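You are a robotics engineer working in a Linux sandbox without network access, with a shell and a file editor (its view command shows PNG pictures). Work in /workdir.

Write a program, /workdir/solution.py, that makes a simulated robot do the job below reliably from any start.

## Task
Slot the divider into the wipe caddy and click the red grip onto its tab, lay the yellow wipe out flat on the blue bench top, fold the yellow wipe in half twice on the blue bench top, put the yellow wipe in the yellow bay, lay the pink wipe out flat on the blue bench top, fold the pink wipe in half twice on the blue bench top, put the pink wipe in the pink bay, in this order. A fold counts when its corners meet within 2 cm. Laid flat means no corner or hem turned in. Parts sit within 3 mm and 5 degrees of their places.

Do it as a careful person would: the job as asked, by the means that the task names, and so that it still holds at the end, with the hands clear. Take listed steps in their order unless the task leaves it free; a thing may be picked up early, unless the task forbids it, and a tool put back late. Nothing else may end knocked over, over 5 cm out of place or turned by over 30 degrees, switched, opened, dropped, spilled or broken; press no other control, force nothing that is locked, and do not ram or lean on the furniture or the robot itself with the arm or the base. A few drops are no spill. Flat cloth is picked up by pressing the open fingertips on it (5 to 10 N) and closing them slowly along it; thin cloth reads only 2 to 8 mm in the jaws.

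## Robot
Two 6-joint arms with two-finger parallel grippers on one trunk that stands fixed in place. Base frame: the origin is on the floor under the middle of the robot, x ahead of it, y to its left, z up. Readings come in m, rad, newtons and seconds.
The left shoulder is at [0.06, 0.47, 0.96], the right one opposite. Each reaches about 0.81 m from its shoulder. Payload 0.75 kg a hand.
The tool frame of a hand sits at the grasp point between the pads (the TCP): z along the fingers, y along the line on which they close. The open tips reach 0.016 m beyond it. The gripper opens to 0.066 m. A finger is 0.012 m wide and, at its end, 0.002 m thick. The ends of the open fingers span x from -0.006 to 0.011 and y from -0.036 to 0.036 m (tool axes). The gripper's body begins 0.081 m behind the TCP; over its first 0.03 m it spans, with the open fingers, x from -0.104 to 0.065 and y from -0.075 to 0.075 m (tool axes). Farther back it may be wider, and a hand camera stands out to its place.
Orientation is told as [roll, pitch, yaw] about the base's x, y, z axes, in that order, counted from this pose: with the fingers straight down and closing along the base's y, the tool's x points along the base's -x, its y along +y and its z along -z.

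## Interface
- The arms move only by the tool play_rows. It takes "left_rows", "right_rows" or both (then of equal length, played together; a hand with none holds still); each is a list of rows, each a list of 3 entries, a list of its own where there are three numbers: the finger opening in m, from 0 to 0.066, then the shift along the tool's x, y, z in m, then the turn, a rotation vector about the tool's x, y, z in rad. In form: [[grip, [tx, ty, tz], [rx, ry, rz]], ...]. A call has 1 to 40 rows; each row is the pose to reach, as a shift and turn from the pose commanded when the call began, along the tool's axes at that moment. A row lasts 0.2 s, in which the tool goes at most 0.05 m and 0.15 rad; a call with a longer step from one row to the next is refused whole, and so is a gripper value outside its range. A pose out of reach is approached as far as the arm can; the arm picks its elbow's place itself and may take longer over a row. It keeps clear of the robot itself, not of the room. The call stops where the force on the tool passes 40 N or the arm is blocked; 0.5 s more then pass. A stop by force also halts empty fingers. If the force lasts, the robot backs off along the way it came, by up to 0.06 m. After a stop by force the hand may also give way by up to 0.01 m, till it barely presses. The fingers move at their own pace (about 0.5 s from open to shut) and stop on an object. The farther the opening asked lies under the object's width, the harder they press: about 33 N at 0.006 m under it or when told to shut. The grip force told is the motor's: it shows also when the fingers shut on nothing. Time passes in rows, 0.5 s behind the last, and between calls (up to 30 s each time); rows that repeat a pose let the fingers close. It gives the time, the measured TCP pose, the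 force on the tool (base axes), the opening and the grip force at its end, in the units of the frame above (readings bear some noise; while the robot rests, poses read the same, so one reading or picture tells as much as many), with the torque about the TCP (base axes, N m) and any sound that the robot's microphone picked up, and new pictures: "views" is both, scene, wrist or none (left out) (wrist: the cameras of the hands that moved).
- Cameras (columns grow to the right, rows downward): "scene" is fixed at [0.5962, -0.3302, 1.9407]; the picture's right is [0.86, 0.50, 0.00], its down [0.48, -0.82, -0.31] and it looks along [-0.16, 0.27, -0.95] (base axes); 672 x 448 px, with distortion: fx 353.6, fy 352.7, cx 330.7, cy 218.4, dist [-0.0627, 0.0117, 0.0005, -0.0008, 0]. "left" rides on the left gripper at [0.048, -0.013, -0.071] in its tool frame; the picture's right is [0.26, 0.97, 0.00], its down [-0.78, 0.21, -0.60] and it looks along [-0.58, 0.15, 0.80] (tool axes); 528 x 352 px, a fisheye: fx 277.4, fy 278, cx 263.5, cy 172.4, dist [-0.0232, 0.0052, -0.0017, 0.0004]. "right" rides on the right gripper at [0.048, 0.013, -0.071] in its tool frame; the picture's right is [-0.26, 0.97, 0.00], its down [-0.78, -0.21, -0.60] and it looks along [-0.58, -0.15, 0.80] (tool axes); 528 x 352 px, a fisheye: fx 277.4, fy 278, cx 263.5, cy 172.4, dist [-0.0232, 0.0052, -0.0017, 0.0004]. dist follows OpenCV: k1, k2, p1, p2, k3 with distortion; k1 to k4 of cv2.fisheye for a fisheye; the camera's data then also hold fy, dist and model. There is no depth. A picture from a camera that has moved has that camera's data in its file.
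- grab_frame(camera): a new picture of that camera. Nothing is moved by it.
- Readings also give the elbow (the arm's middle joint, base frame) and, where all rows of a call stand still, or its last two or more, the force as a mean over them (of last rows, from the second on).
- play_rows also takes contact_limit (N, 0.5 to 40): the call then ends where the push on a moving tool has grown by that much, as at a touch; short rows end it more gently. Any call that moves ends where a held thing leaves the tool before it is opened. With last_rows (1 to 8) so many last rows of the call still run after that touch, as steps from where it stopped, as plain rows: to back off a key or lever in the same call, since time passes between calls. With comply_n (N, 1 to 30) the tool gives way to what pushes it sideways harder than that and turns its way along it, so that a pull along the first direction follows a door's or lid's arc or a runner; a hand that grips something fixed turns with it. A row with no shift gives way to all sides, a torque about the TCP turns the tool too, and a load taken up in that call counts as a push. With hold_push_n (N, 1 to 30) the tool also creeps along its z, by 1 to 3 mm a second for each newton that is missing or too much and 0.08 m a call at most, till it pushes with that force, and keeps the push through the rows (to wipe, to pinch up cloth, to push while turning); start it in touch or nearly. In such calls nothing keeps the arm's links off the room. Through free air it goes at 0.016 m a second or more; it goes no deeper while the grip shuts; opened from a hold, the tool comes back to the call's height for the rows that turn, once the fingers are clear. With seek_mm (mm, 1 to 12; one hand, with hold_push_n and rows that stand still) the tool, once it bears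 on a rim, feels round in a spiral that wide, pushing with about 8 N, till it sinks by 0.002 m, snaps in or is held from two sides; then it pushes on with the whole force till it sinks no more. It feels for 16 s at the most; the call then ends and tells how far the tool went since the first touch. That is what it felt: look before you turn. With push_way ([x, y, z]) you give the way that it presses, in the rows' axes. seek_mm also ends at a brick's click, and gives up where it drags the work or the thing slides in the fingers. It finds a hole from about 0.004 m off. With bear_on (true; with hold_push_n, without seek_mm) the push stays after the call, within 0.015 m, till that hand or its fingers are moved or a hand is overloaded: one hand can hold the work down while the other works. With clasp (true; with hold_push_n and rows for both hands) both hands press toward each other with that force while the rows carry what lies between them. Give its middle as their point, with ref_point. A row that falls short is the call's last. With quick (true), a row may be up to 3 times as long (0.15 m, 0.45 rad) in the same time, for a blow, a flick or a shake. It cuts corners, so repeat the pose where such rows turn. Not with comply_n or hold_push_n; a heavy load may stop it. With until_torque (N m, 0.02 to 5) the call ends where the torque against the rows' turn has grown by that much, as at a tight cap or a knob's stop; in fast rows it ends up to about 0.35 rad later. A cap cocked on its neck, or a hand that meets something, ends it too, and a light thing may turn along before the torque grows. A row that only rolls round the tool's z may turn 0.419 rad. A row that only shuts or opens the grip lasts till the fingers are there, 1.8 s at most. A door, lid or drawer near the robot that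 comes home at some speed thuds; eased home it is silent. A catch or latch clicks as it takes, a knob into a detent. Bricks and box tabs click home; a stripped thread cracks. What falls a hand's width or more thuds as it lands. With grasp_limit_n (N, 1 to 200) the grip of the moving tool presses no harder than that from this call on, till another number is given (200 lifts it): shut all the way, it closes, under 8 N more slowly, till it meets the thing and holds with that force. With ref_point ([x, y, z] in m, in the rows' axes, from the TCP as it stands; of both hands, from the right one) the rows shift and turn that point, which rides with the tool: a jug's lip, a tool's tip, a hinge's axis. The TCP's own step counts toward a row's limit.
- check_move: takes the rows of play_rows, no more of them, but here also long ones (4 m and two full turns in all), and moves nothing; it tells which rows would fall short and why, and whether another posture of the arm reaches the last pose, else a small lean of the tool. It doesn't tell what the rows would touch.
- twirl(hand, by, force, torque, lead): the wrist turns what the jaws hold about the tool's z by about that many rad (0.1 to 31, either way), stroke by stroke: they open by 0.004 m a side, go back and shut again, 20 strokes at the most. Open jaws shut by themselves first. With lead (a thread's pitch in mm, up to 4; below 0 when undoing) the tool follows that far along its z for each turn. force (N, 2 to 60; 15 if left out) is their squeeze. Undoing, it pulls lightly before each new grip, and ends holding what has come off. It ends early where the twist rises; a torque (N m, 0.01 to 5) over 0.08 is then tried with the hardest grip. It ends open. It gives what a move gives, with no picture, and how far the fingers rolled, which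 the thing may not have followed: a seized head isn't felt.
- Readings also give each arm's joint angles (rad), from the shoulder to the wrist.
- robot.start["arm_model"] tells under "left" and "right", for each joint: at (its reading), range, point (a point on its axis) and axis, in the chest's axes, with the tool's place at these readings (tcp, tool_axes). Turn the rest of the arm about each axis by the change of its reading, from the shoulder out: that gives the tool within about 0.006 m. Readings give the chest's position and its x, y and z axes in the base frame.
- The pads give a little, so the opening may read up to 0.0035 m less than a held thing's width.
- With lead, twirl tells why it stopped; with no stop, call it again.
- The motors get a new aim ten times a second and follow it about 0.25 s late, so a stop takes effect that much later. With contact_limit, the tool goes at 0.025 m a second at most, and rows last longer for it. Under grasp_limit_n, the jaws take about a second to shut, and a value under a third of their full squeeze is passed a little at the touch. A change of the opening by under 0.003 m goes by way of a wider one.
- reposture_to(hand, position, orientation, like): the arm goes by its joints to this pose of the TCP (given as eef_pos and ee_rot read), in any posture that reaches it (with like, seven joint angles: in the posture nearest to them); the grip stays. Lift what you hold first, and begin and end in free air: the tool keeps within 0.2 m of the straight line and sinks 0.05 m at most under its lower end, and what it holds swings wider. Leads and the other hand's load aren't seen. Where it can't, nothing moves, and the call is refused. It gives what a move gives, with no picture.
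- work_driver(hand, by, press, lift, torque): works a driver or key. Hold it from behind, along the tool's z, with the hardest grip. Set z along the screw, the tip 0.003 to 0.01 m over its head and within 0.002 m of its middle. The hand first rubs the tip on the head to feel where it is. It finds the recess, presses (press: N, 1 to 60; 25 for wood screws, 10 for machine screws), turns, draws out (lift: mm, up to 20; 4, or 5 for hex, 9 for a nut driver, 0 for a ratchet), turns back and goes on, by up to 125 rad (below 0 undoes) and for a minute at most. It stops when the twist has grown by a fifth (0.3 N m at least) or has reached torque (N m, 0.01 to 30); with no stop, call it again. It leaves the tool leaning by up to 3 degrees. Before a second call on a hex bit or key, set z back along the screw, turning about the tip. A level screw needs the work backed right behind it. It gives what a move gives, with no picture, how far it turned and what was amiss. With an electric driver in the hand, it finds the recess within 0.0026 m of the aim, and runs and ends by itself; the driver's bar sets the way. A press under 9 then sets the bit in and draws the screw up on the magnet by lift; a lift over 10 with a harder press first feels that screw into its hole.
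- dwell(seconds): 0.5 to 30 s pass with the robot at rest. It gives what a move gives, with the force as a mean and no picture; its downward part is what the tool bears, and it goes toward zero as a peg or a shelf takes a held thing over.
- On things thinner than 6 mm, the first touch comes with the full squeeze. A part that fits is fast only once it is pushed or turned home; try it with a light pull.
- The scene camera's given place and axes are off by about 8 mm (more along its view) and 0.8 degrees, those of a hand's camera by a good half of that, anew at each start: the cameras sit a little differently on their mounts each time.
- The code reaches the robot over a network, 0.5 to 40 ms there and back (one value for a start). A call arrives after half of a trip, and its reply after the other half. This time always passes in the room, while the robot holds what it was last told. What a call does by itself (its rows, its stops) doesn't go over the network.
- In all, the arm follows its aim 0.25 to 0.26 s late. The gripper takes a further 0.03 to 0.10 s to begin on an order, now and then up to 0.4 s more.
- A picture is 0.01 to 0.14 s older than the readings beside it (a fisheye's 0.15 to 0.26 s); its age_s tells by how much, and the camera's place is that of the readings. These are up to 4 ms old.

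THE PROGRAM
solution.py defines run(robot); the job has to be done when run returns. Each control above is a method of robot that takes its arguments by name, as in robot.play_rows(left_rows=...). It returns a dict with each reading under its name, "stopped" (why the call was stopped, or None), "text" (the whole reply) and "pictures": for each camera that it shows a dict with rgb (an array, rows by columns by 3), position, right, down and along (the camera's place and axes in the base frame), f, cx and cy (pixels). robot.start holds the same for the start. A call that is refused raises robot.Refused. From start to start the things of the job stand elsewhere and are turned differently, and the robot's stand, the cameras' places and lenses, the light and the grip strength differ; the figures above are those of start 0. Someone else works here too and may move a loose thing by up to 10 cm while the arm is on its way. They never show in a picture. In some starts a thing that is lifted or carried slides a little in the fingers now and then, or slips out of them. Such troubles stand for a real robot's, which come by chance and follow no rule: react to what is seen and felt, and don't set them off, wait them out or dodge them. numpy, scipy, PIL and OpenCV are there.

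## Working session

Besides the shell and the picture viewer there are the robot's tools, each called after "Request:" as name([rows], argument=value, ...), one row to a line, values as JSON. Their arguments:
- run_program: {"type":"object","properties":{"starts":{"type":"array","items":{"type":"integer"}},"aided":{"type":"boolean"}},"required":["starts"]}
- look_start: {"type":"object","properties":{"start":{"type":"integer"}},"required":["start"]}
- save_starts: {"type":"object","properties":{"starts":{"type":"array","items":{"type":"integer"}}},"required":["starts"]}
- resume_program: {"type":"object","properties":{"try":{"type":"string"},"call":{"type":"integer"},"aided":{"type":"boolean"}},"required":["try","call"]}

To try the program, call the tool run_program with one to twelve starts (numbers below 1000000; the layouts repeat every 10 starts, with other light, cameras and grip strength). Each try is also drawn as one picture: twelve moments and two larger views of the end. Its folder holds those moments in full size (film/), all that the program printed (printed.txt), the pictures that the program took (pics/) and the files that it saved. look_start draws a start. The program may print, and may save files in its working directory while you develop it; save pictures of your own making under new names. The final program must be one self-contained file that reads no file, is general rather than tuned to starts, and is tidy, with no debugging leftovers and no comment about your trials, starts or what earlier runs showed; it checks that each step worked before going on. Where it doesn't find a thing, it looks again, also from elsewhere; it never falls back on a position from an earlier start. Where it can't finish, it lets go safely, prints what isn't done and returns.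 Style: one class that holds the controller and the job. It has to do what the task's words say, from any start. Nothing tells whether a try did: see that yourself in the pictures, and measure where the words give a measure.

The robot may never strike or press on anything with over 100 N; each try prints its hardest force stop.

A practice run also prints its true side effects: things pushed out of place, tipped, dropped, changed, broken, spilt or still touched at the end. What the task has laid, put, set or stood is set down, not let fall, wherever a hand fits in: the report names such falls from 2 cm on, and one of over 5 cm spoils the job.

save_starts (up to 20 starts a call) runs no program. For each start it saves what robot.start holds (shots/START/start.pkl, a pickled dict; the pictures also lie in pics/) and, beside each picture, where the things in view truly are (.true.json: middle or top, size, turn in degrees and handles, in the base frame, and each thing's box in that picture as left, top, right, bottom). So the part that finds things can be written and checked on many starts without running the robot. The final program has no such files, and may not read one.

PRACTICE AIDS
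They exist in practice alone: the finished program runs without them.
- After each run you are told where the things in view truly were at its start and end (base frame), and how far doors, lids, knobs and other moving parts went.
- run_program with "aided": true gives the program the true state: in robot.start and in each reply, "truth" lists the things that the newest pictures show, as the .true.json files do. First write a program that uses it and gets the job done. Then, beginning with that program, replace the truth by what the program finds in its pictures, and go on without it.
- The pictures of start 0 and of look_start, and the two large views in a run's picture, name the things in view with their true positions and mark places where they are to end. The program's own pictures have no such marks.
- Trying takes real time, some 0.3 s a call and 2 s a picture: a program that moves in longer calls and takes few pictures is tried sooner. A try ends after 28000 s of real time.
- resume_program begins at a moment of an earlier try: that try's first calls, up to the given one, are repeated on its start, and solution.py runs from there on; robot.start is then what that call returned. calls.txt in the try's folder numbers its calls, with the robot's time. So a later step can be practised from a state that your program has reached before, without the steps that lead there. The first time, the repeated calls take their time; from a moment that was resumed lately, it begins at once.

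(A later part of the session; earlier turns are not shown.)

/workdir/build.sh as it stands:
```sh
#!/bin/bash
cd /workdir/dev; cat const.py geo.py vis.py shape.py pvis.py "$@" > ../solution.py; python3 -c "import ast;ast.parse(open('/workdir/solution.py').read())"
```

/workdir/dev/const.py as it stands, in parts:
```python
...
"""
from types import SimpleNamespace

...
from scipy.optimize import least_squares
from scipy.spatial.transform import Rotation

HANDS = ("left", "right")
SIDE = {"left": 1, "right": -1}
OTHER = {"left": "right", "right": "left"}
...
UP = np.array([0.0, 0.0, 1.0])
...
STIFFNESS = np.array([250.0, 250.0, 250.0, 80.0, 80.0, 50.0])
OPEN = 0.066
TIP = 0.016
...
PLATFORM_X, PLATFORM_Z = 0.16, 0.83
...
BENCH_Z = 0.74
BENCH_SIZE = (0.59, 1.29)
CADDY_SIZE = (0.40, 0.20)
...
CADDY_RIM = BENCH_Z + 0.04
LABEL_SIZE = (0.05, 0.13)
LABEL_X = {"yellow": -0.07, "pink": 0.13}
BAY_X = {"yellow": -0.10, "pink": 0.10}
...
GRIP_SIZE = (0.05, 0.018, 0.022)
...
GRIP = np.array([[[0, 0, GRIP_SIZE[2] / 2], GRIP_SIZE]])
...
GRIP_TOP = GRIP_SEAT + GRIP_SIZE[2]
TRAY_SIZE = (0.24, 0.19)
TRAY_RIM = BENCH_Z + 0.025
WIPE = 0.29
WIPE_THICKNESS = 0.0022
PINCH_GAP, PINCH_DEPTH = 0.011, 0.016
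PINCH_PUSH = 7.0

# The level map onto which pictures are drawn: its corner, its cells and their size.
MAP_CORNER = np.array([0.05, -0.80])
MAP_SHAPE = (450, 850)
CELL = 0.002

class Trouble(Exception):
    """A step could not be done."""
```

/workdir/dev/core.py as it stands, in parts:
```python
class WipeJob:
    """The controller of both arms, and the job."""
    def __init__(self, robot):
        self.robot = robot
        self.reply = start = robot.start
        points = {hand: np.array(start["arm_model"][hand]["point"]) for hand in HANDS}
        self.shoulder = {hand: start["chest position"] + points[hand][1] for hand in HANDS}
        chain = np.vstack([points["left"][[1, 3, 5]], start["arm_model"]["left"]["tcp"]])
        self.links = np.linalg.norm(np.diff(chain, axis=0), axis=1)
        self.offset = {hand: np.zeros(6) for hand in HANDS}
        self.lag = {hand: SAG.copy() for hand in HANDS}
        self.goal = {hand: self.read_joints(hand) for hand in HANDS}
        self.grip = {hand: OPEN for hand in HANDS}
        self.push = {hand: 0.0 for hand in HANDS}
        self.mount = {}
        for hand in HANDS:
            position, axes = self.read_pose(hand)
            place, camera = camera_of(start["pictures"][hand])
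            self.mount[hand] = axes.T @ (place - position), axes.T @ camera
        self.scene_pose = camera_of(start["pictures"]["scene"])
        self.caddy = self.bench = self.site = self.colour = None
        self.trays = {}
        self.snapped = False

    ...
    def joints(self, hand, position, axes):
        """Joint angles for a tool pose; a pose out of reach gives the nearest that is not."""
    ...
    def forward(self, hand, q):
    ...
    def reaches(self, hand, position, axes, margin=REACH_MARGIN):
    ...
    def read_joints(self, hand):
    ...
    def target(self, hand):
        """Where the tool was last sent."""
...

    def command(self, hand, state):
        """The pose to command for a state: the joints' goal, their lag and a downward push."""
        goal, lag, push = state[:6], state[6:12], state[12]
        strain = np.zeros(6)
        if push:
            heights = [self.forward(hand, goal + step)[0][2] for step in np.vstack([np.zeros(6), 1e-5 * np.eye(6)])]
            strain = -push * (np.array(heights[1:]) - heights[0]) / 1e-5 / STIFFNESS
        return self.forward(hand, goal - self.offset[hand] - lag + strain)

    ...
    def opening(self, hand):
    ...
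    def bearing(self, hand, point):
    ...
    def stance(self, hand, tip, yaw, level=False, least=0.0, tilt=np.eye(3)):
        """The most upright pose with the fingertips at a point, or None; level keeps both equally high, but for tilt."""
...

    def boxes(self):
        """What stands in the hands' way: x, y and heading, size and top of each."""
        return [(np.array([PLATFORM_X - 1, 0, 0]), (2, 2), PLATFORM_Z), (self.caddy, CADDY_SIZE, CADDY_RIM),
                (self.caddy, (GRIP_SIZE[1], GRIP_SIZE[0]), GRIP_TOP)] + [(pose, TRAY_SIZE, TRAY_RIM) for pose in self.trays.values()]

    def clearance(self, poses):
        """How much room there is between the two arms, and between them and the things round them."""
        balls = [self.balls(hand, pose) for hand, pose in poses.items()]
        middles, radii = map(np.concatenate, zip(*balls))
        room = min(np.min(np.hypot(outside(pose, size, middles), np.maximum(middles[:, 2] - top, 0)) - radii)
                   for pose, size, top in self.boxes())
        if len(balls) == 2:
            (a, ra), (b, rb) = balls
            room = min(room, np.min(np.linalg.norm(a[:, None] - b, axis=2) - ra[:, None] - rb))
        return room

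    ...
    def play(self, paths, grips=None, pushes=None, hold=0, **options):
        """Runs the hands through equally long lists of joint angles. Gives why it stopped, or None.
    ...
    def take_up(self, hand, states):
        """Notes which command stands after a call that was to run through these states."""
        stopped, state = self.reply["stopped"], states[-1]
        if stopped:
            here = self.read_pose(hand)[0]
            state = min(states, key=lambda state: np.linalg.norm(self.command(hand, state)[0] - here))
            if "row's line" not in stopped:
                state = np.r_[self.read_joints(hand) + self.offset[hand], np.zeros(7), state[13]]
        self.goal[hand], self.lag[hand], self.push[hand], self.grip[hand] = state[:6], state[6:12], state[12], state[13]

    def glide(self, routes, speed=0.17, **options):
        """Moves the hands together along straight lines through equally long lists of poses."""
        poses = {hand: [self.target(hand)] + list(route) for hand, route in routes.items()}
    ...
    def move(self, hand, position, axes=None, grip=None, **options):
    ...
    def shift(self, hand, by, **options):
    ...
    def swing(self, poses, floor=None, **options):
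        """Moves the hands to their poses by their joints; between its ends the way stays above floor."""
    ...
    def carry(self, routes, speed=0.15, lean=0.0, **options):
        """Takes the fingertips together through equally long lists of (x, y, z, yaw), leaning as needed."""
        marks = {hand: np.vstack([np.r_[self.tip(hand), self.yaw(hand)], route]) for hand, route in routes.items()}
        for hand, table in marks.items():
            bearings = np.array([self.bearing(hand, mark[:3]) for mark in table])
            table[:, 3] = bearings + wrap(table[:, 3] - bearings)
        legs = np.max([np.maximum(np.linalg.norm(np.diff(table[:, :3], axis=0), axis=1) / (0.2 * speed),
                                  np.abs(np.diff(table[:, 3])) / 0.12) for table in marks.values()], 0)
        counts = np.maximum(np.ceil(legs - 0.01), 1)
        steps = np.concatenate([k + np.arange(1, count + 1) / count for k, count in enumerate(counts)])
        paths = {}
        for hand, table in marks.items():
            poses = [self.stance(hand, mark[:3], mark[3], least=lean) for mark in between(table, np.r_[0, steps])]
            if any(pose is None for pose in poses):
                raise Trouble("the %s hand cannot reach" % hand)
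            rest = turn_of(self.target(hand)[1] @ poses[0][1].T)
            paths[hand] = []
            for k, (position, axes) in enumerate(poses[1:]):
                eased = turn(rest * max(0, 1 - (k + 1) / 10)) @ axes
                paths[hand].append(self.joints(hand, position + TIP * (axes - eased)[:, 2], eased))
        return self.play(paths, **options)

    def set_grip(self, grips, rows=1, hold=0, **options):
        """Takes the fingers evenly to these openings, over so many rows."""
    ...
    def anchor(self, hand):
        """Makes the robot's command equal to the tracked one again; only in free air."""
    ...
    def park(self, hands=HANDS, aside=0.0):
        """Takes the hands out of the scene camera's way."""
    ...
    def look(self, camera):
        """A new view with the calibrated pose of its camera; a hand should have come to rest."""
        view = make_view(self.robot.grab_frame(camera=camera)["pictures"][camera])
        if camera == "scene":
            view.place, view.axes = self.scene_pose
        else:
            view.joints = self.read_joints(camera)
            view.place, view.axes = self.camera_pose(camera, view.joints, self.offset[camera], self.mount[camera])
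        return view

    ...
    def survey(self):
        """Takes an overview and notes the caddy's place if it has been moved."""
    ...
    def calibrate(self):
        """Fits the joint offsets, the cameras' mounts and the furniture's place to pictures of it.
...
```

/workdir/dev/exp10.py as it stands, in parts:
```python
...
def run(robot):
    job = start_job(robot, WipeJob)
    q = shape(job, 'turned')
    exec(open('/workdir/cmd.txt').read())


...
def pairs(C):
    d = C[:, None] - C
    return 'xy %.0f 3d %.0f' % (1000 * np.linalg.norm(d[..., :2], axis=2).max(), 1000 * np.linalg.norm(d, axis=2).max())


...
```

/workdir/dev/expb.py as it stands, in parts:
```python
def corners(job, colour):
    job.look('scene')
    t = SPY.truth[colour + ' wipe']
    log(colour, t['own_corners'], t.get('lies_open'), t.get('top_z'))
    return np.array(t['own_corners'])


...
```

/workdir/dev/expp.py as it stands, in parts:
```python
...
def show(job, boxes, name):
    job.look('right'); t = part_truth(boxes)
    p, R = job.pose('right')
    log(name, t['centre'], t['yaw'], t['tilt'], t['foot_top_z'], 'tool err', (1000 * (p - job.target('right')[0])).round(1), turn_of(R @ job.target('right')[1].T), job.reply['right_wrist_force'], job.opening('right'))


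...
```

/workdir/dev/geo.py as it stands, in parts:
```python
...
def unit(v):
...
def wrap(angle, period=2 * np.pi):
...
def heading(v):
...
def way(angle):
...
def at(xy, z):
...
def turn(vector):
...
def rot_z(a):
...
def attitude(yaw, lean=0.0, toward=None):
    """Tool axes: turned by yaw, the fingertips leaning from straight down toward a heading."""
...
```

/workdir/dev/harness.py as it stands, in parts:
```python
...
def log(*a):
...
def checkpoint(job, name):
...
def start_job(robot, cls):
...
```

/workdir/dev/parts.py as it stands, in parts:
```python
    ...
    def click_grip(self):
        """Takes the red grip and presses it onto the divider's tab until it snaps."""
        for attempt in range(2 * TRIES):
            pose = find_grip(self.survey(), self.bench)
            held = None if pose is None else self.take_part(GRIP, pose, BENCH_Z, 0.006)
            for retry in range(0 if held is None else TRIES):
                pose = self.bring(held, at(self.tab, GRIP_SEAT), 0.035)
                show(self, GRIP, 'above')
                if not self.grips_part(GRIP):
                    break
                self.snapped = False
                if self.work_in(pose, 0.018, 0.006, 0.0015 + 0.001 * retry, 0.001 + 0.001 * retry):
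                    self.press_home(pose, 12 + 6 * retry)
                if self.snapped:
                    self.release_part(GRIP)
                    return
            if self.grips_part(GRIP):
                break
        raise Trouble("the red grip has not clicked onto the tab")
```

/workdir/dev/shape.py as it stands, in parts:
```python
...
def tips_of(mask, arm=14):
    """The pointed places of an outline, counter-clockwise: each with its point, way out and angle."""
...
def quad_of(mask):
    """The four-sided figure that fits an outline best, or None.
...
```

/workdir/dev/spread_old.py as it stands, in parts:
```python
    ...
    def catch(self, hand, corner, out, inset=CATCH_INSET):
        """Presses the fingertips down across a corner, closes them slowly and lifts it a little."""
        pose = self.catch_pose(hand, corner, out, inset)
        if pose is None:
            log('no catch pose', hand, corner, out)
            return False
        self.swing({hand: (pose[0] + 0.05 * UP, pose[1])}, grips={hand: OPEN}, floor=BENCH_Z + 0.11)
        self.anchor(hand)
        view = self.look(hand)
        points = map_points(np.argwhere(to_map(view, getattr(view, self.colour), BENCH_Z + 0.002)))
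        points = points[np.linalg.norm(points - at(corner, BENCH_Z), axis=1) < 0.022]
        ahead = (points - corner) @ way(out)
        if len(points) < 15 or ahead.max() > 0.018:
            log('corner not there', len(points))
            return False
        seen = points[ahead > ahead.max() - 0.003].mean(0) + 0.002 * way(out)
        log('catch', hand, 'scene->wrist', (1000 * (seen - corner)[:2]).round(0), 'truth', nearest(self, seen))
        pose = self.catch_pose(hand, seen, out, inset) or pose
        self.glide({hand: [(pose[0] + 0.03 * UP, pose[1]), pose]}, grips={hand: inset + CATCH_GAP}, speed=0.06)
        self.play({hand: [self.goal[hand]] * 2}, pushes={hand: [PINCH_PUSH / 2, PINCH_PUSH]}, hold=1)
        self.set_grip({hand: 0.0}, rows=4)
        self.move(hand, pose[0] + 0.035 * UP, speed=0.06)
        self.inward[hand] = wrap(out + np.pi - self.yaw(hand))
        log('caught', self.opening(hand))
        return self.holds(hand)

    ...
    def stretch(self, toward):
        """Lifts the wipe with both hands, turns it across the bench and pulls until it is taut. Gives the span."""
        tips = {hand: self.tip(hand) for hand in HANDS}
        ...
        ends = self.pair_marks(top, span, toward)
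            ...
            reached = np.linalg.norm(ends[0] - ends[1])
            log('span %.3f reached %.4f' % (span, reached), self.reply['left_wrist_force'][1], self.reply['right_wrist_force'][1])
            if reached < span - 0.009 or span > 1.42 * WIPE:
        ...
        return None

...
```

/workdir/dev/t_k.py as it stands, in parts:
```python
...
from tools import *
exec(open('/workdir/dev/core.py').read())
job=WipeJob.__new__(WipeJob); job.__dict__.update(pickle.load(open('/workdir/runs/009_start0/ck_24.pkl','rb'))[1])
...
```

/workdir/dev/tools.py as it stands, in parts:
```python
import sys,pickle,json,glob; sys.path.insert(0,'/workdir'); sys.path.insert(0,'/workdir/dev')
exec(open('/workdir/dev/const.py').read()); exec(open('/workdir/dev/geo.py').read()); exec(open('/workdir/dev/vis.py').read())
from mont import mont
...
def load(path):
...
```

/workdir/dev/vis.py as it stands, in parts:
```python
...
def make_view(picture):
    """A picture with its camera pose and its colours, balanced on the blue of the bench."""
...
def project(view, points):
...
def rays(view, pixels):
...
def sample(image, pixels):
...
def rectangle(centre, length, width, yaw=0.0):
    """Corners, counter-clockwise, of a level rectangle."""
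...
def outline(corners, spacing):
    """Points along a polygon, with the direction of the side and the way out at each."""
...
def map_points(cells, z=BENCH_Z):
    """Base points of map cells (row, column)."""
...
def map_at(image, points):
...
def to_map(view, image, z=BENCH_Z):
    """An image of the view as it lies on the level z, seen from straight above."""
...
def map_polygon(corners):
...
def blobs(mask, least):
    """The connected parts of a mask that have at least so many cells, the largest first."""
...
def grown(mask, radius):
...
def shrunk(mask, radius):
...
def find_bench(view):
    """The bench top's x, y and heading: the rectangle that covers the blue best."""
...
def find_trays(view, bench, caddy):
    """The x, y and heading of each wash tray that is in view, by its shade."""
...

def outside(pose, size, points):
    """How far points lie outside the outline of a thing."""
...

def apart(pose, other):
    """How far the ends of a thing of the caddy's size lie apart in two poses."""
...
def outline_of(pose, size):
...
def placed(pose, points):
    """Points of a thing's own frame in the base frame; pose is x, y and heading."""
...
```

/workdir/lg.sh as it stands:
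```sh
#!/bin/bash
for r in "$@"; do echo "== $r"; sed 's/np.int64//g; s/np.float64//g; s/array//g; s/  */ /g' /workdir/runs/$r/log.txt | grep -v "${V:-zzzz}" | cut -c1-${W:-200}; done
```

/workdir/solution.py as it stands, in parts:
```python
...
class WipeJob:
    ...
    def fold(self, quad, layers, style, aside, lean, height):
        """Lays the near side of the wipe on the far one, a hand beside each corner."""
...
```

```bash
cd /workdir/dev; mkdir -p old; cp cloth.py old/cloth_v2.py; cp core.py old/core_v2.py; cp const.py old/const_v2.py
python3 - <<'EOF'
import re
s=open('const.py').read()
s=s.replace('''

class Trouble(Exception):
    """A step could not be done."""
''','')
s=s.replace('''PINCH_GAP, PINCH_DEPTH = 0.011, 0.016
PINCH_PUSH = 7.0
''','''PINCH_PUSH = 7.0
# Pinches across a border: how far the fingertips stand inside and outside it, and the step between them.
HEM = (0.025, 0.008, 0.002)
SPINE = (0.025, 0.012, 0.0045)
''')
open('const.py','w').write(s)
for f in ('core.py','parts.py'):
    s=open(f).read().replace('raise Trouble(','raise RuntimeError(')
    s=re.sub(r"^(\s+(log|show)\(.*)$",r"\1  # dev",s,flags=re.M)
    open(f,'w').write(s)
s=open('core.py').read()
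s=s.replace('''                state = np.r_[self.read_joints(hand) + self.offset[hand], np.zeros(7), state[13]]
''','''                state = np.r_[self.read_joints(hand) + self.offset[hand], np.zeros(7), state[13]]
        elif hand + " hand out of reach" in self.reply["text"] \\
                and np.linalg.norm(self.pose(hand)[0] - self.forward(hand, state[:6])[0]) > 0.008:
            state = np.r_[self.read_joints(hand) + self.offset[hand], state[6:]]
''')
s=s.replace('''        strain = np.zeros(6)
        if push:
            heights = [self.forward(hand, goal + step)[0][2] for step in np.vstack([np.zeros(6), 1e-5 * np.eye(6)])]
            strain = -push * (np.array(heights[1:]) - heights[0]) / 1e-5 / STIFFNESS
        return''','''        strain = -push * self.levers(hand, goal) / STIFFNESS if push else 0.0
        return''')
s=s.replace('''    def command(self, hand, state):''','''    def levers(self, hand, q):
        """How fast each joint raises the tool."""
        return np.array([self.forward(hand, q + step)[0][2] - self.forward(hand, q)[0][2] for step in 1e-5 * np.eye(6)]) / 1e-5

    def command(self, hand, state):''')
s=s.replace("        self.trays = {}\n","        self.trays, self.homes, self.inward = {}, {}, {}\n")
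open('core.py','w').write(s)
EOF
cat > cloth.py <<'EOF'

    # ------------------------------------------------------------ holding a wipe

    def wipe_mask(self, view, z=BENCH_Z + WIPE_THICKNESS):
        """Where the wipe covers the level map, or None."""
        label = placed(self.caddy, rectangle([LABEL_X[self.colour], 0, 0], *np.add(LABEL_SIZE, 0.03)))
        mask = to_map(view, getattr(view, self.colour), z) & ~map_polygon(label)
        found = blobs(shrunk(grown(mask & map_polygon(outline_of(self.bench, np.add(BENCH_SIZE, 0.1))), 1), 1), 800)
        return ndimage.binary_fill_holes(found[0]) if found else None

    def wipe_shape(self):
        """The four-sided figure that the wipe makes on the bench, seen with both arms away; or None."""
        self.park()
        mask = self.wipe_mask(self.look("scene"))
        quad = None if mask is None else quad_of(mask)
        report(self, quad)  # dev
        return quad

    def holds(self, *hands):
        return all(self.grip[hand] == 0 and self.opening(hand) > 0.0005 for hand in hands)

    def sight_corner(self, hand, corner, ahead, aside, layers):
        """Where a hand's camera sees the corner that is expected at a point.

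        The wipe ends there toward the two directions ahead and aside."""
        def border(start, along, across, offsets):
            steps = np.arange(-0.04, 0.04, 0.0005)
            pixels = project(view, start + offsets[:, None, None] * across + steps[:, None] * along)
            cloth, bare = (sample(mask, pixels) > 0.5 for mask in (getattr(view, self.colour), view.blue))
            ends = cloth[:, :-7] & ~cloth[:, 1:-6] & bare[:, 7:]
            found = [steps[np.flatnonzero(line)[-1]] for line in ends if line.any()]
            return np.median(found) if len(found) > 2 else None

        view, corner = self.look(hand), at(corner, BENCH_Z + layers * WIPE_THICKNESS)
        beyond = border(corner, ahead, aside, np.arange(-0.045, -0.014, 0.003))
        if beyond is None:
            raise RuntimeError("the wipe's corner is not where it was")
        beside = border(corner + beyond * ahead, aside, ahead, np.arange(-0.026, -0.007, 0.002))
        seen = corner + beyond * ahead + (beside or 0.0) * aside
        log('corner', hand, round(1000 * beyond), beside and round(1000 * beside), 'truth', nearest(self, seen))  # dev
        return seen

    def pinch_pose(self, hand, point, out, yaw, style, lean=0.0):
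        """The pose with one fingertip on the wipe, inset from a point of its border, and one on the bench; or None."""
        inset, gap, step = style
        middle = at(point, BENCH_Z + step / 2 - 0.0006) + (gap - inset) / 2 * way(out)
        return self.stance(hand, middle, yaw, True, lean, turn(step / (inset + gap) * way(out + np.pi / 2)))

    def hover(self, poses, height=0.045):
        """Brings the open hands over their poses, ready to look."""
        if any(pose is None for pose in poses.values()):
            raise RuntimeError("the wipe is out of reach")
        self.swing({hand: (position + height * UP, axes) for hand, (position, axes) in poses.items()},
                   grips=dict.fromkeys(poses, OPEN), floor=GRIP_TOP + 0.04)
        for hand in poses:
            self.anchor(hand)

    def pinch(self, poses, width, outs=None):
        """Presses the open fingertips on the wipe, closes them slowly and lifts a little.

        With outs, only the finger that stands toward that heading moves."""
        if any(pose is None for pose in poses.values()):
            raise RuntimeError("the wipe is out of reach")
        self.glide({hand: [(position + 0.03 * UP, axes), (position, axes)] for hand, (position, axes) in poses.items()},
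                   grips=dict.fromkeys(poses, width), pushes=dict.fromkeys(poses, 2.0), speed=0.06, hold=1)
        high = {hand: self.pose(hand)[0][2] - poses[hand][0][2] for hand in poses}
        log('down', {h: ((1000 * (self.pose(h)[0] - poses[h][0])).round(1).tolist(), np.arccos(-poses[h][1][2, 2]).round(2)) for h in poses})  # dev
        if max(high.values()) > 0.016:
            raise RuntimeError("the fingers have met something")
        pushes = {hand: PINCH_PUSH - high[hand] / np.sum(self.levers(hand, self.goal[hand]) ** 2 / STIFFNESS) for hand in poses}
        self.play({hand: [self.goal[hand]] for hand in poses}, pushes=pushes, hold=1)
        steps = np.linspace(0, 1, 7)[1:]
        slides = {hand: width / 2 * way(outs[hand]) if outs else 0.0 for hand in poses}
        self.play({hand: [self.joints(hand, position - t * slides[hand], axes) for t in steps]
                   for hand, (position, axes) in poses.items()},
                  grips=dict.fromkeys(poses, width * (1 - steps)), pushes=pushes, hold=1)
        self.glide({hand: [(position - 1.2 * slides[hand] + 0.015 * UP, axes)] for hand, (position, axes) in poses.items()},
                   speed=0.06, hold=1)
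        log('pinched', [self.opening(h) for h in poses])  # dev
        self.check_hold(*poses)

    def check_hold(self, *hands):
        if not self.holds(*hands):
            raise RuntimeError("the wipe is not in the fingers")

    def leaning(self, hand, tip, axes):
        """The pose with the fingertips at a point, leaning from these axes no more than the arm's reach needs."""
        for lean in np.arange(0, 1.0, 0.02):
            leant = turn(lean * way(self.bearing(hand, tip) - np.pi / 2)) @ axes
            if self.reaches(hand, tip - TIP * leant[:, 2], leant, 0.01):
                return tip - TIP * leant[:, 2], leant
        raise RuntimeError("the %s hand cannot reach" % hand)

    def lead(self, routes, axes, speed=0.1, **options):
        """Takes the wipe through equally long lists of points for the fingertips, each tool with its axes."""
        self.glide({hand: [self.leaning(hand, tip, axes[hand]) for tip in route] for hand, route in routes.items()},
                   speed=speed, **options)
        self.check_hold(*routes)

    def let_go(self, outs, width=0.04, stroke=0.024):
        """Opens the fingers away from what they hold and lifts them so that it tips over toward these headings."""
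        tips, axes = {hand: self.tip(hand) for hand in outs}, {hand: self.target(hand)[1] for hand in outs}
        steps = np.linspace(0, 1, 4)[1:]
        self.play({hand: [self.joints(hand, *self.leaning(hand, tips[hand] + t * width / 2 * way(outs[hand]), axes[hand]))
                          for t in steps] for hand in outs}, grips=dict.fromkeys(outs, 0.003 + width * steps), hold=1)
        self.glide({hand: [self.leaning(hand, tips[hand] + (width / 2 + ahead) * way(outs[hand]) + up * UP, axes[hand])
                           for ahead, up in ((0.004, 0.008), (stroke, 0.012), (stroke, 0.09))] for hand in outs}, speed=0.06)

    def put_down(self):
        """Lowers the wipe onto the free part of the bench, if a hand still has it, and takes both hands away."""
        for hand in sorted(HANDS, key=self.holds):
            self.release(hand)

    def release(self, hand):
        tip = self.tip(hand)
        if self.holds(hand) and not self.holds(OTHER[hand]) and tip[2] > BENCH_Z + 0.03:
            middle = self.site + [0.1, 0.04 * SIDE[hand], 0]
            self.carry({hand: [np.r_[at(point, z), self.bearing(hand, middle)] for point, z in (
                (tip, max(tip[2], BENCH_Z + 0.36)), (middle, BENCH_Z + 0.36), (middle, BENCH_Z + 0.03))]})
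        self.set_grip({hand: max(0.03, self.grip[hand])}, rows=2)
        self.move(hand, *self.leaning(hand, at(self.tip(hand), max(self.tip(hand)[2] + 0.03, GRIP_TOP + 0.04)), self.target(hand)[1]))
        self.park([hand])
EOF
cat > spread.py <<'EOF'

    # ------------------------------------------------------------ spreading a wipe

    def grab(self):
        """Pinches the wipe where it is widest, well away from all rims. Gives the hand that has it."""
        mask = self.wipe_mask(self.survey(), BENCH_Z + 0.02)
        if mask is None:
            raise RuntimeError("the %s wipe was not found" % self.colour)
        points = map_points(np.argwhere(mask), BENCH_Z + 0.003)
        room = cv2.distanceTransform(np.uint8(mask), cv2.DIST_L2, 5)[mask] * CELL
        rims = [outline(outline_of(pose, size), 0.01)[0] for pose, size, _ in self.boxes()[1:]]
        rims.append(placed(self.caddy, np.outer(np.linspace(-0.1, 0.1, 21), [0, 1, 0])))
        clear = KDTree(np.vstack(rims)[:, :2]).query(points[:, :2])[0]
        point = points[np.argmax(np.minimum(room, 0.04) + 2 * np.minimum(clear, 0.045) + 0.1 * room)]
        for hand in HANDS:
            pose = self.stance(hand, point, self.bearing(hand, point), True)
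            if pose is not None and (hand == "right" or point[1] > self.wall):
                self.hover({hand: pose}, 0.08)
                self.pinch({hand: pose}, 0.05)
                self.inward[hand] = None
                return hand
        raise RuntimeError("the %s wipe is out of reach" % self.colour)

    def catch_pose(self, hand, corner, out):
        """The best pose to pinch a corner that points toward out, or None."""
        options = []
        for skew in (0.0, -0.25, 0.25, -0.5, 0.5):
            for yaw in (out + skew + np.pi / 2, out + skew - np.pi / 2):
                pose = self.pinch_pose(hand, corner, out + skew, yaw, HEM)
                if pose is not None:
                    other = {OTHER[hand]: self.target(OTHER[hand])}
                    room = min(self.clearance({hand: (pose[0] + lift * UP, pose[1]), **other}) for lift in (0, 0.05))
                    cost = abs(wrap(yaw - self.bearing(hand, corner))) + 6 * abs(skew) + 80 * max(0.04 - room, 0)
                    options += [(cost, pose, out + skew)] * int(room > 0.005)
        if not options:
            raise RuntimeError("the wipe's corner is out of reach")
        return min(options, key=lambda option: option[0])[1:]

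    def catch(self, corners):
        """Pinches a corner with each of the hands; each is given by its point and the heading in which it points."""
        self.hover({hand: self.catch_pose(hand, *corner)[0] for hand, corner in corners.items()})
        poses, outs = {}, {}
        for hand, (corner, out) in corners.items():
            view = self.look(hand)
            points = map_points(np.argwhere(to_map(view, getattr(view, self.colour), BENCH_Z + WIPE_THICKNESS)))
            points = points[np.linalg.norm(points - at(corner, BENCH_Z), axis=1) < 0.026]
            ahead = (points - corner) @ way(out)
            if len(points) < 15 or ahead.max() > 0.022:
                raise RuntimeError("the wipe's corner is not where it was")
            seen = points[ahead > ahead.max() - 0.003].mean(0) + 0.002 * way(out)
            log('catch', hand, 'scene->wrist', (1000 * (seen - corner)[:2]).round(0), 'out %.2f' % out, 'truth', nearest(self, seen))  # dev
            poses[hand], outs[hand] = self.catch_pose(hand, seen, out)
        self.pinch(poses, HEM[0] + HEM[1], outs)
        for hand in corners:
            self.inward[hand] = wrap(outs[hand] + np.pi - self.yaw(hand))

    def farthest_tip(self, held):
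        """The point and heading of the tip of the wipe's outline that lies farthest from the held points."""
        def distance(tip):
            return min(np.linalg.norm((tip.point - point)[:2]) for point in held)

        mask = self.wipe_mask(self.look("scene"))
        tips = [] if mask is None else [tip for tip in tips_of(mask) if distance(tip) > 0.1]
        if not tips:
            raise RuntimeError("no corner of the wipe shows")
        tip = max(tips, key=lambda tip: distance(tip) - 0.03 * abs(tip.angle - np.pi / 2))
        return tip.point, tip.out

    def hang_length(self):
        """How far the wipe hangs below the left hand, as the right hand's camera sees it."""
        top = self.tip("left")
        axes = attitude(self.bearing("right", top), 1.1)
        self.swing({"right": (top - 0.23 * UP + axes @ [0.05, 0, -0.24], axes)}, grips={"right": OPEN}, hold=2)
        view = self.look("right")
        self.park(["right"])
        found = blobs(getattr(view, self.colour), 1500)
        if not found:
            raise RuntimeError("the wipe does not hang from the hand")
        seen = rays(view, np.argwhere(found[0])[:, ::-1])
        ahead = unit((top - view.place) * [1, 1, 0])
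        lowest = view.place[2] + np.percentile(seen[:, 2] / (seen @ ahead), 0.05) * ((top - view.place) @ ahead)
        return np.clip(top[2] - lowest, 0.15, 1.42 * WIPE)

    def trail_by_one(self):
        """Lifts the wipe with the left hand and draws it out across the bench, so that its lowest corner trails."""
        top = at(self.site + [0.05, 0.14, 0], BENCH_Z + 0.47)
        yaw = self.bearing("left", top)
        self.carry({"left": [np.r_[at(self.tip("left"), top[2] - 0.1), self.yaw("left")], np.r_[top, yaw]]})
        self.check_hold("left")
        length = self.hang_length()
        log('length', length, rel(self, 'left', truth(self)))  # dev
        drop = min(length - 0.07, 0.22)
        route = [np.r_[self.site + [0.09, along - 0.11, length + rise], -np.pi / 2]
                 for along, rise in ((-0.02, 0.04), (0, 0.015), (0.12, -0.03), (0.09 + drop, -drop))]
        self.carry({"left": route[:1]}, lean=0.6, hold=3)
        self.carry({"left": route[1:]}, lean=0.6, speed=0.12)
        self.check_hold("left")

    def pair_marks(self, middle, span):
        """Fingertips and yaws with which the two hands hold an edge whose wipe trails away from the robot."""
        return {hand: np.r_[middle + [0, SIDE[hand] * span / 2, 0],
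                            0.0 if self.inward[hand] is None else -SIDE[hand] * np.pi / 4 - self.inward[hand]] for hand in HANDS}

    def stretch(self):
        """Lifts the wipe with both hands, turns it across the bench and pulls until it is taut. Gives the span."""
        tips = {hand: self.tip(hand) for hand in HANDS}
        line, centre = (tips["left"] - tips["right"]) * [1, 1, 0], (tips["left"] + tips["right"]) / 2
        span, top = max(np.linalg.norm(line) - 0.02, 0.19), self.site + [0.13, 0, 0.32]
        ends = self.pair_marks(top, span)
        routes = {hand: [] for hand in HANDS}
        for t in np.linspace(0, 1, 7)[1:]:
            across = way(heading(line) + t * wrap(np.pi / 2 - heading(line)))
            middle = at(centre + t * (top - centre), centre[2] + np.sqrt(t) * (top - centre)[2])
            for hand in HANDS:
                yaws = [wrap(yaw - self.bearing(hand, top)) for yaw in (self.yaw(hand), ends[hand][3])]
                routes[hand].append(np.r_[middle + SIDE[hand] * span / 2 * across,
                                          self.bearing(hand, top) + yaws[0] + t * (yaws[1] - yaws[0])])
        self.carry(routes, lean=0.2)
        while True:
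            span += 0.015
            self.carry({hand: [mark] for hand, mark in self.pair_marks(top, span).items()}, lean=0.2)
            self.check_hold(*HANDS)
            left, right = (position + TIP * axes[:, 2] for position, axes in map(self.pose, HANDS))
            reached = np.linalg.norm(left - right)
            if reached < span - 0.009 or span > 1.42 * WIPE:
                log('span %.3f reached %.4f' % (span, reached), [self.opening(h) for h in HANDS], truth(self, 'scene').round(3).tolist())  # dev
                return reached

    def trail_by_both(self, span, longest, shortest, rest):
        """Lays out what hangs between the hands by drawing it toward the robot; they end at the height rest."""
        start = shortest + 0.05 + 2 * (longest - shortest)
        run = [(start + 0.01, longest + 0.03), (start, longest), (shortest - 0.01, shortest - 0.025),
               (0.04, max(rest, 0.045)), (0.008, max(rest, 0.03)), (0.0, rest)]
        marks = [self.pair_marks(self.site + [0.018 + out, 0, height], span) for out, height in run]
        self.carry({hand: [marks[0][hand]] for hand in HANDS}, hold=4)
        self.carry({hand: [mark[hand] for mark in marks[1:]] for hand in HANDS}, speed=0.11, hold=1)
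        self.check_hold(*HANDS)

    def find_edge(self):
        """From any heap, gets the two ends of one of the wipe's edges into the hands. Gives their span."""
        if self.grab() == "right":
            self.release("right")
            self.grab()
        self.trail_by_one()
        self.catch({"right": self.farthest_tip([self.tip("left")])})
        span = self.stretch()
        for _ in range(3):
            self.trail_by_both(span - 0.01, 0.26, 0.19, 0.06)
            held = [self.tip(hand) for hand in HANDS]
            self.set_grip({"left": 0.035}, rows=2)
            self.shift("left", 0.06 * UP)
            self.park(["left"])
            self.catch({"left": self.farthest_tip(held)})
            span = self.stretch()
            if abs(span - (WIPE - 0.028)) < 0.02:
                return span
        raise RuntimeError("no edge of the wipe was found")

    def take_edge(self, quad):
        """Takes two sound corners of a wipe that lies nearly flat. Gives their span, or None if there are none."""
        if quad is None or quad.sides.min() < 0.8 * WIPE:
            return None
        for right, left in ((1, 2), (0, 3)):
            length = np.linalg.norm(quad.corners[right] - quad.corners[left])
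            if quad.gaps[[right, left]].max() < 0.012 and abs(length - WIPE) < 0.015:
                self.catch({hand: (quad.corners[k], quad.outs[k]) for hand, k in (("right", right), ("left", left))})
                for hand in HANDS:
                    self.inward[hand] += np.pi * right
                return self.stretch()
        return None

    def lies_flat(self, quad):
        """Whether the wipe is a full square, with no corner or hem turned in, where both hands can fold it."""
        return quad is not None and np.abs(quad.sides - WIPE).max() < 0.012 and quad.gaps.max() < 0.0105 \
            and quad.bends.max() < 0.007 and np.abs(quad.corners[[0, 3], 0] - self.site[0] - 0.015).max() < 0.035 \
            and abs(quad.corners[:, 1].mean() - self.site[1]) < 0.03

    def spread(self):
        """Lays the wipe out flat on the bench. Gives its outline."""
        quad, relaid = None, 0
        for _ in range(8):
            try:
                span = self.take_edge(quad) if relaid < 2 else None
                relaid = 0 if span is None else relaid + 1
                log('RELAY' if span else 'SCRATCH')  # dev
                self.trail_by_both((span or self.find_edge()) - 0.003, 0.29, 0.275, 0.005)
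                self.let_go({hand: SIDE[hand] * 0.75 * np.pi for hand in HANDS}, 0.02, 0.018)
            except RuntimeError as trouble:
                log('TROUBLE', trouble)  # dev
                self.put_down()
                relaid += 1
            quad = self.wipe_shape()
            if self.lies_flat(quad):
                return quad
        raise RuntimeError("the %s wipe does not lie flat" % self.colour)
EOF
cat > fold.py <<'EOF'

    # ------------------------------------------------------------ folding and stowing a wipe

    def fold_over(self, quad):
        """Lays the near edge of the flat wipe on the far one, a hand beside each corner. Gives the strip's outline."""
        near, far = {"right": 0, "left": 3}, {"right": 1, "left": 2}
        across = [unit(quad.corners[ends["left"]] - quad.corners[ends["right"]]) for ends in (near, far)]
        back, ahead = heading(across[0]) + np.pi / 2, heading(across[1]) - np.pi / 2
        aside = {hand: -SIDE[hand] * 0.035 for hand in HANDS}

        def pinch_at(hand, corner):
            return self.pinch_pose(hand, corner + aside[hand] * across[0], back, back - SIDE[hand] * np.pi / 2, HEM, 0.1)

        def lay_at(hand, corner):
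            return at(corner, BENCH_Z + 0.0075) + aside[hand] * across[1] - 0.016 * way(ahead)

        self.hover({hand: pinch_at(hand, quad.corners[near[hand]]) for hand in HANDS})
        poses = {hand: pinch_at(hand, self.sight_corner(hand, quad.corners[near[hand]], way(back), SIDE[hand] * across[0], 1))
                 for hand in HANDS}
        self.pinch(poses, HEM[0] + HEM[1], dict.fromkeys(HANDS, back))
        axes = {hand: rot_z(ahead - back + np.pi) @ poses[hand][1] for hand in HANDS}
        self.lead({hand: [at(self.tip(hand), BENCH_Z + z) + 0.01 * way(back) for z in (0.06, 0.12)] for hand in HANDS}, axes, hold=1)
        goals = {hand: quad.corners[far[hand]] - 0.06 * way(ahead) for hand in HANDS}
        self.lead({hand: [lay_at(hand, goals[hand]) - short * way(ahead) + z * UP for short, z in ((0.13, 0.105), (0.08, 0.09), (0.04, 0.06))]
                   for hand in HANDS}, axes, hold=2)
        ends = {hand: lay_at(hand, self.sight_corner(hand, goals[hand], way(ahead), SIDE[hand] * across[1], 1)) for hand in HANDS}
        self.lead({hand: [ends[hand] + 0.02 * UP, ends[hand]] for hand in HANDS}, axes, speed=0.06, hold=1)
        self.let_go(dict.fromkeys(HANDS, ahead))
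        for hand in HANDS: self.anchor(hand); self.look(hand)  # dev
        strip = self.wipe_shape()
        if strip is None or np.abs(strip.sides - [WIPE / 2, WIPE] * 2).max() > 0.02:
            raise RuntimeError("the first fold is not true")
        return strip

    def fold_across(self, strip):
        """Lifts the strip by its middle and lays it down doubled, the fold toward the caddy. Gives the pack's outline."""
        middle = at(strip.corners.mean(0), BENCH_Z + 0.0015)
        yaw = heading(strip.corners[2:].mean(0) - strip.corners[:2].mean(0)) - np.pi / 2
        hand = "left" if middle[1] > 0 else "right"
        pose = self.stance(hand, middle, yaw, True)
        self.hover({hand: pose})
        self.pinch({hand: pose}, 0.064)
        axes = {hand: rot_z(-yaw) @ pose[1]}
        end = np.array([self.site[0] + 0.075, self.wall + 0.10, BENCH_Z])
        self.lead({hand: [middle + 0.18 * UP, end + [0, 0.22, 0.18]]}, axes, hold=3)
        self.lead({hand: [end + [0, y, z] for y, z in ((0.22, 0.15), (0.18, 0.105), (0.12, 0.10), (0.03, 0.04), (0.0, 0.008))]}, axes, hold=1)
        self.let_go({hand: -np.pi / 2})
        self.anchor(hand); self.look(hand)  # dev
        pack = self.wipe_shape()
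        if pack is None or np.abs(pack.sides - WIPE / 2).max() > 0.02:
            raise RuntimeError("the second fold is not true")
        return pack

    def stow(self, pack):
        """Pinches the pack by its fold, draws it over the caddy's rim and lays it in its bay."""
        out = heading(pack.corners[1] - pack.corners[0]) - np.pi / 2
        route = [placed(self.caddy, [BAY_X[self.colour], y, BENCH_Z + z]) for y, z in (
            (0.135, 0.16), (0.07, 0.115), (0.02, 0.10), (-0.025, 0.07), (-0.05, 0.03), (-0.055, 0.012))]
        lean = np.arccos(-self.leaning("right", route[-1], attitude(self.caddy[2]))[1][2, 2])
        pose = self.pinch_pose("right", pack.corners[:2].mean(0), out, out + np.pi / 2, SPINE, lean)
        self.hover({"right": pose})
        self.pinch({"right": pose}, SPINE[0] + SPINE[1], {"right": out})
        axes = {"right": rot_z(self.caddy[2] - out - np.pi / 2) @ pose[1]}
        self.lead({"right": [self.tip("right") + [0, -0.02, 0.05], self.tip("right") + [0, 0, 0.145], route[0]]}, axes, hold=2)
        self.look('right'); log('hang', pairs(truth(self)))  # dev
        self.lead({"right": route[1:]}, axes, speed=0.08, hold=1)
        self.let_go({"right": self.caddy[2] - np.pi / 2}, 0.02, 0.004)
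        self.anchor('right'); self.look('right')  # dev
        self.wipe_shape()
EOF
cat > trays.py <<'EOF'

    # ------------------------------------------------------------ making room on the bench

    def intrusion(self, poses, margin):
        """How deep trays at these poses reach into the place for the wipe, widened by a margin."""
        points = tray_rims(poses)
        return np.minimum(np.minimum(self.site[0] + WIPE + margin - points[..., 0], points[..., 1] - self.wall),
                          self.wall + WIPE + 0.045 + margin - points[..., 1]).max(-1)

    def tray_grasp(self, shade, path, cloth):
        """The hand and its poses that best lead a tray by its rim through a list of poses, or None."""
        options = []
        for hand in HANDS:
            for side in range(4):
                for along in (-0.05, 0.0, 0.05):
                    own = rot_z(side * np.pi / 2) @ [along, TRAY_SIZE[1 - side % 2] / 2 - 0.002, BENCH_Z + 0.011]
                    if map_at(grown(cloth, 15), placed(path[0], own)) > 0:
                        continue
                    for yaw in (side * np.pi / 2, side * np.pi / 2 + np.pi):
                        poses = list(takewhile(bool, (self.stance(hand, placed(pose, own), pose[2] + yaw, True) for pose in path)))
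                        rolls = [self.joints(hand, *pose)[5] for pose in poses]
                        if len(poses) == len(path) and np.abs(np.diff(rolls)).max() < 1.0 \
                                and min(self.clearance({hand: pose}, shade) for pose in poses) > 0.01:
                            lean = max(np.arccos(-axes[2, 2]) for _, axes in poses)
                            options.append((lean + 0.1 * np.abs(rolls).max() + 3 * abs(along), hand, poses))
        return min(options, key=lambda option: option[0])[1:] if options else None

    def slide_tray(self, shade, goals):
        """Slides a tray by its rim to the first of some poses to which the way is free."""
        view, start = self.look("scene"), self.trays[shade]
        cloth = to_map(view, view.yellow | view.pink, TRAY_RIM)
        blocked = ~map_polygon(outline_of(self.bench, np.add(BENCH_SIZE, 0.016)))
        for pose, size, _ in self.boxes(shade)[1:]:
            blocked |= map_polygon(outline_of(pose, np.add(size, 0.016)))
        for wipe in blobs(cloth, 800):
            if not (wipe & map_polygon(outline_of(start, TRAY_SIZE))).any():
                blocked |= wipe
        allowed = np.sum(map_at(blocked, tray_rims(start)) > 0.5)
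        steps = np.linspace(0, 1, 13)[:, None]
        paths = [start + np.minimum(steps * [1, 1, haste], 1) * (goal - start)
                 for goal in goals[np.sum(map_at(blocked, tray_rims(goals)) > 0.5, -1) <= allowed][:200] for haste in (1, 2)]
        paths = [path for path in paths if np.sum(map_at(blocked, tray_rims(path)) > 0.5, -1).max() <= allowed]
        for path in paths[:1] + paths[4:100:8]:
            grasp = self.tray_grasp(shade, path, cloth)
            if grasp is not None:
                break
        else:
            return
        hand, poses = grasp
        log('tray', shade, start, path[-1], hand, [np.arccos(-p[1][2, 2]).round(2) for p in poses[::4]])  # dev
        self.hover({hand: poses[0]}, 0.05)
        self.look(hand)  # dev
        self.move(hand, *poses[0], grip=0.04, speed=0.06)
        self.set_grip({hand: 0.0}, rows=2, hold=1)
        log('rim', self.opening(hand), (1000 * (self.pose(hand)[0] - poses[0][0])).round(1)); self.look(hand)  # dev
        if self.holds(hand):
            self.glide({hand: poses[1:]}, speed=0.08, hold=1)
            self.trays[shade] = path[-1]
        log('rim', self.opening(hand), (1000 * (self.pose(hand)[0] - poses[-1][0])).round(1)); self.look(hand)  # dev
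        self.set_grip({hand: 0.03}, rows=2)
        self.move(hand, *self.leaning(hand, self.tip(hand) + 0.08 * UP, self.target(hand)[1]))
        self.see_trays()

    def see_trays(self):
        """Notes where the trays stand, keeping count of how they have been turned."""
        for shade, pose in find_trays(self.survey(), self.bench, self.caddy).items():
            last = self.trays.get(shade, pose)[2]
            self.trays[shade] = np.r_[pose[:2], last + wrap(pose[2] - last, np.pi)]
        log('trays', self.trays, {k: (v['centre'], v['yaw']) for k, v in SPY.truth.items() if 'tray' in k})  # dev

    def make_room(self):
        """Chooses the place for the wipe, beside the caddy, and slides aside any tray that stands in it."""
        self.see_trays()
        self.wall = outline_of(self.caddy, CADDY_SIZE)[:, 1].max()
        near = max(outline_of(self.bench, BENCH_SIZE)[:, 0].min() + 0.025, 0.28)
        self.site = np.array([near, self.wall + WIPE / 2 + 0.03, BENCH_Z])
        for shade in list(self.trays) * 2:
            pose = self.trays[shade]
            if self.intrusion(pose, 0.012) > 0:
                self.homes.setdefault(shade, pose)
                square = wrap(self.bench[2] - pose[2], np.pi / 2)
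                moves = np.array([[x, y, spin] for x in np.arange(0, 0.4, 0.005) for y in np.arange(-0.05, 0.35, 0.01)
                                  for spin in (0.0, square, square - np.pi / 2, square + np.pi / 2)])
                cost = 30 * np.maximum(self.intrusion(pose + moves, 0.045), 0) + np.linalg.norm(moves * [1, 1, 0.1], axis=1)
                self.slide_tray(shade, pose + moves[np.argsort(cost)])

    def put_trays_back(self):
        for shade, home in reversed(self.homes.items()):
            for _ in range(3):
                self.see_trays()
                if apart(self.trays[shade], home) < 0.025:
                    break
                self.slide_tray(shade, home[None])
            if apart(self.trays[shade], home) > 0.045:
                raise RuntimeError("the %s tray is not back in its place" % shade)
EOF
python3 - <<'EOF'
s=open('/workdir/dev/core.py').read()
s=s.replace('''    def boxes(self):''','''    def boxes(self, but=None):''').replace('''        return [(np.array([PLATFORM_X - 1, 0, 0]), (2, 2), PLATFORM_Z), (self.caddy, CADDY_SIZE, CADDY_RIM),
                (self.caddy, (GRIP_SIZE[1], GRIP_SIZE[0]), GRIP_TOP)] + [(pose, TRAY_SIZE, TRAY_RIM) for pose in self.trays.values()]''','''        trays = [(pose, TRAY_SIZE, TRAY_RIM) for shade, pose in self.trays.items() if shade != but]
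        return [(np.array([PLATFORM_X - 1, 0, 0]), (2, 2), PLATFORM_Z), (self.caddy, CADDY_SIZE, CADDY_RIM),
                (self.caddy, (GRIP_SIZE[1], GRIP_SIZE[0]), GRIP_TOP)] + trays''').replace('def clearance(self, poses):','def clearance(self, poses, but=None):').replace('in self.boxes())','in self.boxes(but))')
s=s.replace("self.caddy = self.bench = self.site = self.colour = None","self.caddy = self.bench = self.tab = self.wall = self.site = self.colour = None")
open('/workdir/dev/core.py','w').write(s)
s=open('/workdir/dev/const.py').read()
s=s.replace("from types import SimpleNamespace","from itertools import takewhile\nfrom types import SimpleNamespace").replace("from scipy.spatial.transform","from scipy.spatial import KDTree\nfrom scipy.spatial.transform")
open('/workdir/dev/const.py','w').write(s)
s=open('/workdir/dev/vis.py').read()
s=s.replace('''def outside(pose''','''def tray_rims(poses):
    """Points round the rims of trays that stand at these poses."""
    own = outline(outline_of(np.zeros(3), TRAY_SIZE), 0.016)[0]
    x, y, yaw = np.moveaxis(poses, -1, 0)[..., None]
    return np.stack([x + np.cos(yaw) * own[:, 0] - np.sin(yaw) * own[:, 1],
                     y + np.sin(yaw) * own[:, 0] + np.cos(yaw) * own[:, 1]], -1)


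def outside(pose''')
open('/workdir/dev/vis.py','w').write(s)
EOF
cat > dbg.py <<'EOF'


def truth(job, camera=None):
    if camera: job.look(camera)
    return np.array(SPY.truth[job.colour + ' wipe']['own_corners'])


def rel(job, h, C):
    return (1000 * (C - job.tip(h))).round(0).astype(int).tolist()


def nearest(job, p):
    C = truth(job); k = np.argmin(np.linalg.norm((C - p)[:, :2], axis=1))
    return int(k), (1000 * (C[k] - at(p, BENCH_Z))).round(0).astype(int).tolist()


def pairs(C):
    d = C[:, None] - C
    return 'xy %.0f 3d %.0f' % (1000 * np.linalg.norm(d[..., :2], axis=2).max(), 1000 * np.linalg.norm(d, axis=2).max())


def report(job, q):
    C = truth(job); t = SPY.truth[job.colour + ' wipe']; mm = lambda v: (1000 * np.array(v)).round(0).astype(int).tolist()
    log('STATE', job.colour, mm(C - [0, 0, BENCH_Z]), 'open', t['lies_open'], 'top', mm(t['top_z'] - BENCH_Z), 'sides', mm(np.linalg.norm(C - np.roll(C, 1, 0), axis=1)), pairs(C))
    log('QUAD', None if q is None else (mm(q.corners[:, :2]), 'sides', mm(q.sides), 'gaps', mm(q.gaps), 'bends', mm(q.bends)))
    if SPY.t > SPY.start['time'] + 0.5: checkpoint(job, 'shape')


def part_truth(boxes):
    return SPY.truth['red grip' if boxes is GRIP else 'divider']


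def part_error(pose, boxes):
    t = part_truth(boxes)
    return (1000 * (at(pose, 0) - at(t['centre'], 0)) @ rot_z(pose[2]))[:2].round(1), np.degrees(wrap(pose[2] - np.radians(t['yaw']), np.pi)).round(1)


def show(job, boxes, name):
    job.look('right'); t = part_truth(boxes)
    p, R = job.pose('right')
    log(name, t['centre'], t['yaw'], t['tilt'], t['foot_top_z'], 'tool err', (1000 * (p - job.target('right')[0])).round(1), job.opening('right'))


def begin(job):
    if job.caddy is None:
        for h in HANDS: job.anchor(h)
        log('steady', job.calibrate()); checkpoint(job, 'calibrated')


def run(robot):
    job = start_job(robot, WipeJob)
    for k in ('homes', 'inward'): job.__dict__.setdefault(k, {})
    start = int(os.getcwd().split('start')[-1].split('_')[0])
    try:
        exec(open('/workdir/cmd.txt').read(), {**globals(), 'job': job, 'start': start})
    except Exception:
        import traceback; log(traceback.format_exc())
EOF
cat > ../b.sh <<'EOF'
#!/bin/bash
cd /workdir; ./build.sh core.py parts.py trays.py cloth.py spread.py fold.py "$@" harness.py dbg.py
EOF
chmod +x ../b.sh; ../b.sh; cd ..; cat > dev/t_tray.py <<'EOF'
exec(open('/workdir/dev/off.py').read())
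import time
class Stop(Exception): pass
for s in range(10):
    st=pickle.load(open(f'/workdir/shots/{s}/start.pkl','rb'))
    job=WipeJob(SimpleNamespace(start=st))
    t=json.load(open(glob.glob(f'/workdir/shots/{s}/**/*scene*.true.json',recursive=True)[0])); t=t if isinstance(t,list) else t.get('things',t)
    T={x['name']:x for x in t}
    view=make_view(st['pictures']['scene']); job.bench=find_bench(view); job.caddy=np.r_[job.bench[:2]+[-0.055,-0.3],0]
    job.trays={k.split()[0]:np.r_[v['centre'][:2],np.radians(v['yaw'])] for k,v in T.items() if 'tray' in k}
    job.see_trays=lambda:None; job.look=lambda c:view
    def hover(*a): raise Stop
    job.hover=hover; t0=time.time(); print(s,end=' ')
    try: job.make_room(); print('nothing',{k:job.intrusion(p,0.012).round(3) for k,p in job.trays.items()})
    except Stop: print('   time %.1f'%(time.time()-t0))
EOF
python3 dev/t_tray.py 2>&1 | sed 's/np.float64//g'
```

```text
0 nothing {'white': (-0.038)}
1 tray black [ 0.498   0.059  -2.4784] [ 0.708   0.059  -1.5882] left [(0.0), (0.1), (0.24), (0.44)]
   time 0.4
2 tray black [ 0.465   0.099  -0.1745] [ 0.71    0.099  -1.5708] left [(0.0), (0.0), (0.0), (0.34)]
   time 0.5
3 tray black [ 0.593   0.298  -1.4661] [ 0.593   0.328  -1.5708] left [(0.0), (0.0), (0.0), (0.0)]
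   time 0.4
4 nothing {'black': (-0.041), 'white': (-0.156)}
5 nothing {'white': (-0.05), 'black': (-0.046)}
6 tray black [ 0.58    0.304  -1.5882] [ 0.58    0.384  -1.5882] left [(0.04), (0.0), (0.0), (0.0)]
   time 0.3
7 nothing {'white': (-0.115), 'black': (-0.007)}
8 nothing {'white': (-0.14), 'black': (-0.029)}
9 nothing {'white': (-0.161), 'black': (0.077)}
```

```bash
cd /workdir; python3 - <<'EOF'
s=open('/workdir/dev/trays.py').read()
a=s.index("        paths = [start + np.min"); b=s.index("        hand, poses = grasp")
s=s[:a]+'''        goals, grasp = goals[np.sum(map_at(blocked, tray_rims(goals)) > 0.5, -1) <= allowed][:1500], None
        while grasp is None:
            if not len(goals):
                return
            for haste in (1, 2):
                path = start + np.minimum(steps * [1, 1, haste], 1) * (goals[0] - start)
                if np.sum(map_at(blocked, tray_rims(path)) > 0.5, -1).max() <= allowed:
                    grasp = self.tray_grasp(shade, path, cloth)
                    break
            goals = goals[np.abs(goals - goals[0]).max(1) > 0.025]
'''+s[b:]
open('/workdir/dev/trays.py','w').write(s)
EOF
./b.sh; python3 dev/t_tray.py 2>&1 | sed 's/np.float64//g'
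```

```text
0 nothing {'white': (-0.038)}
1 tray black [ 0.498   0.059  -2.4784] [ 0.708   0.059  -1.5882] left [(0.0), (0.1), (0.24), (0.44)]
   time 0.3
2 tray black [ 0.465   0.099  -0.1745] [ 0.71    0.099  -1.5708] left [(0.0), (0.0), (0.0), (0.34)]
   time 0.3
3 tray black [ 0.593   0.298  -1.4661] [ 0.593   0.328  -1.5708] left [(0.0), (0.0), (0.0), (0.0)]
   time 0.2
4 nothing {'black': (-0.041), 'white': (-0.156)}
5 nothing {'white': (-0.05), 'black': (-0.046)}
6 tray black [ 0.58    0.304  -1.5882] [ 0.58    0.384  -1.5882] left [(0.04), (0.0), (0.0), (0.0)]
   time 0.2
7 nothing {'white': (-0.115), 'black': (-0.007)}
8 nothing {'white': (-0.14), 'black': (-0.029)}
9 tray black [0.643  0.042  2.8449] [0.693  0.042  3.1416] left [(0.32), (0.36), (0.42), (0.5)]
   time 3.9
```

```bash
cd /workdir; cat > cmd.txt <<'EOF'
begin(job); job.make_room(); checkpoint(job, 'room')
job.colour = 'yellow'
job.stow(job.fold_across(job.fold_over(job.spread())))
job.put_trays_back()
EOF
sed -i 's/for _ in range(8):/for _ in range(3):/' dev/spread.py; ./b.sh
```

```text
(no output)
```

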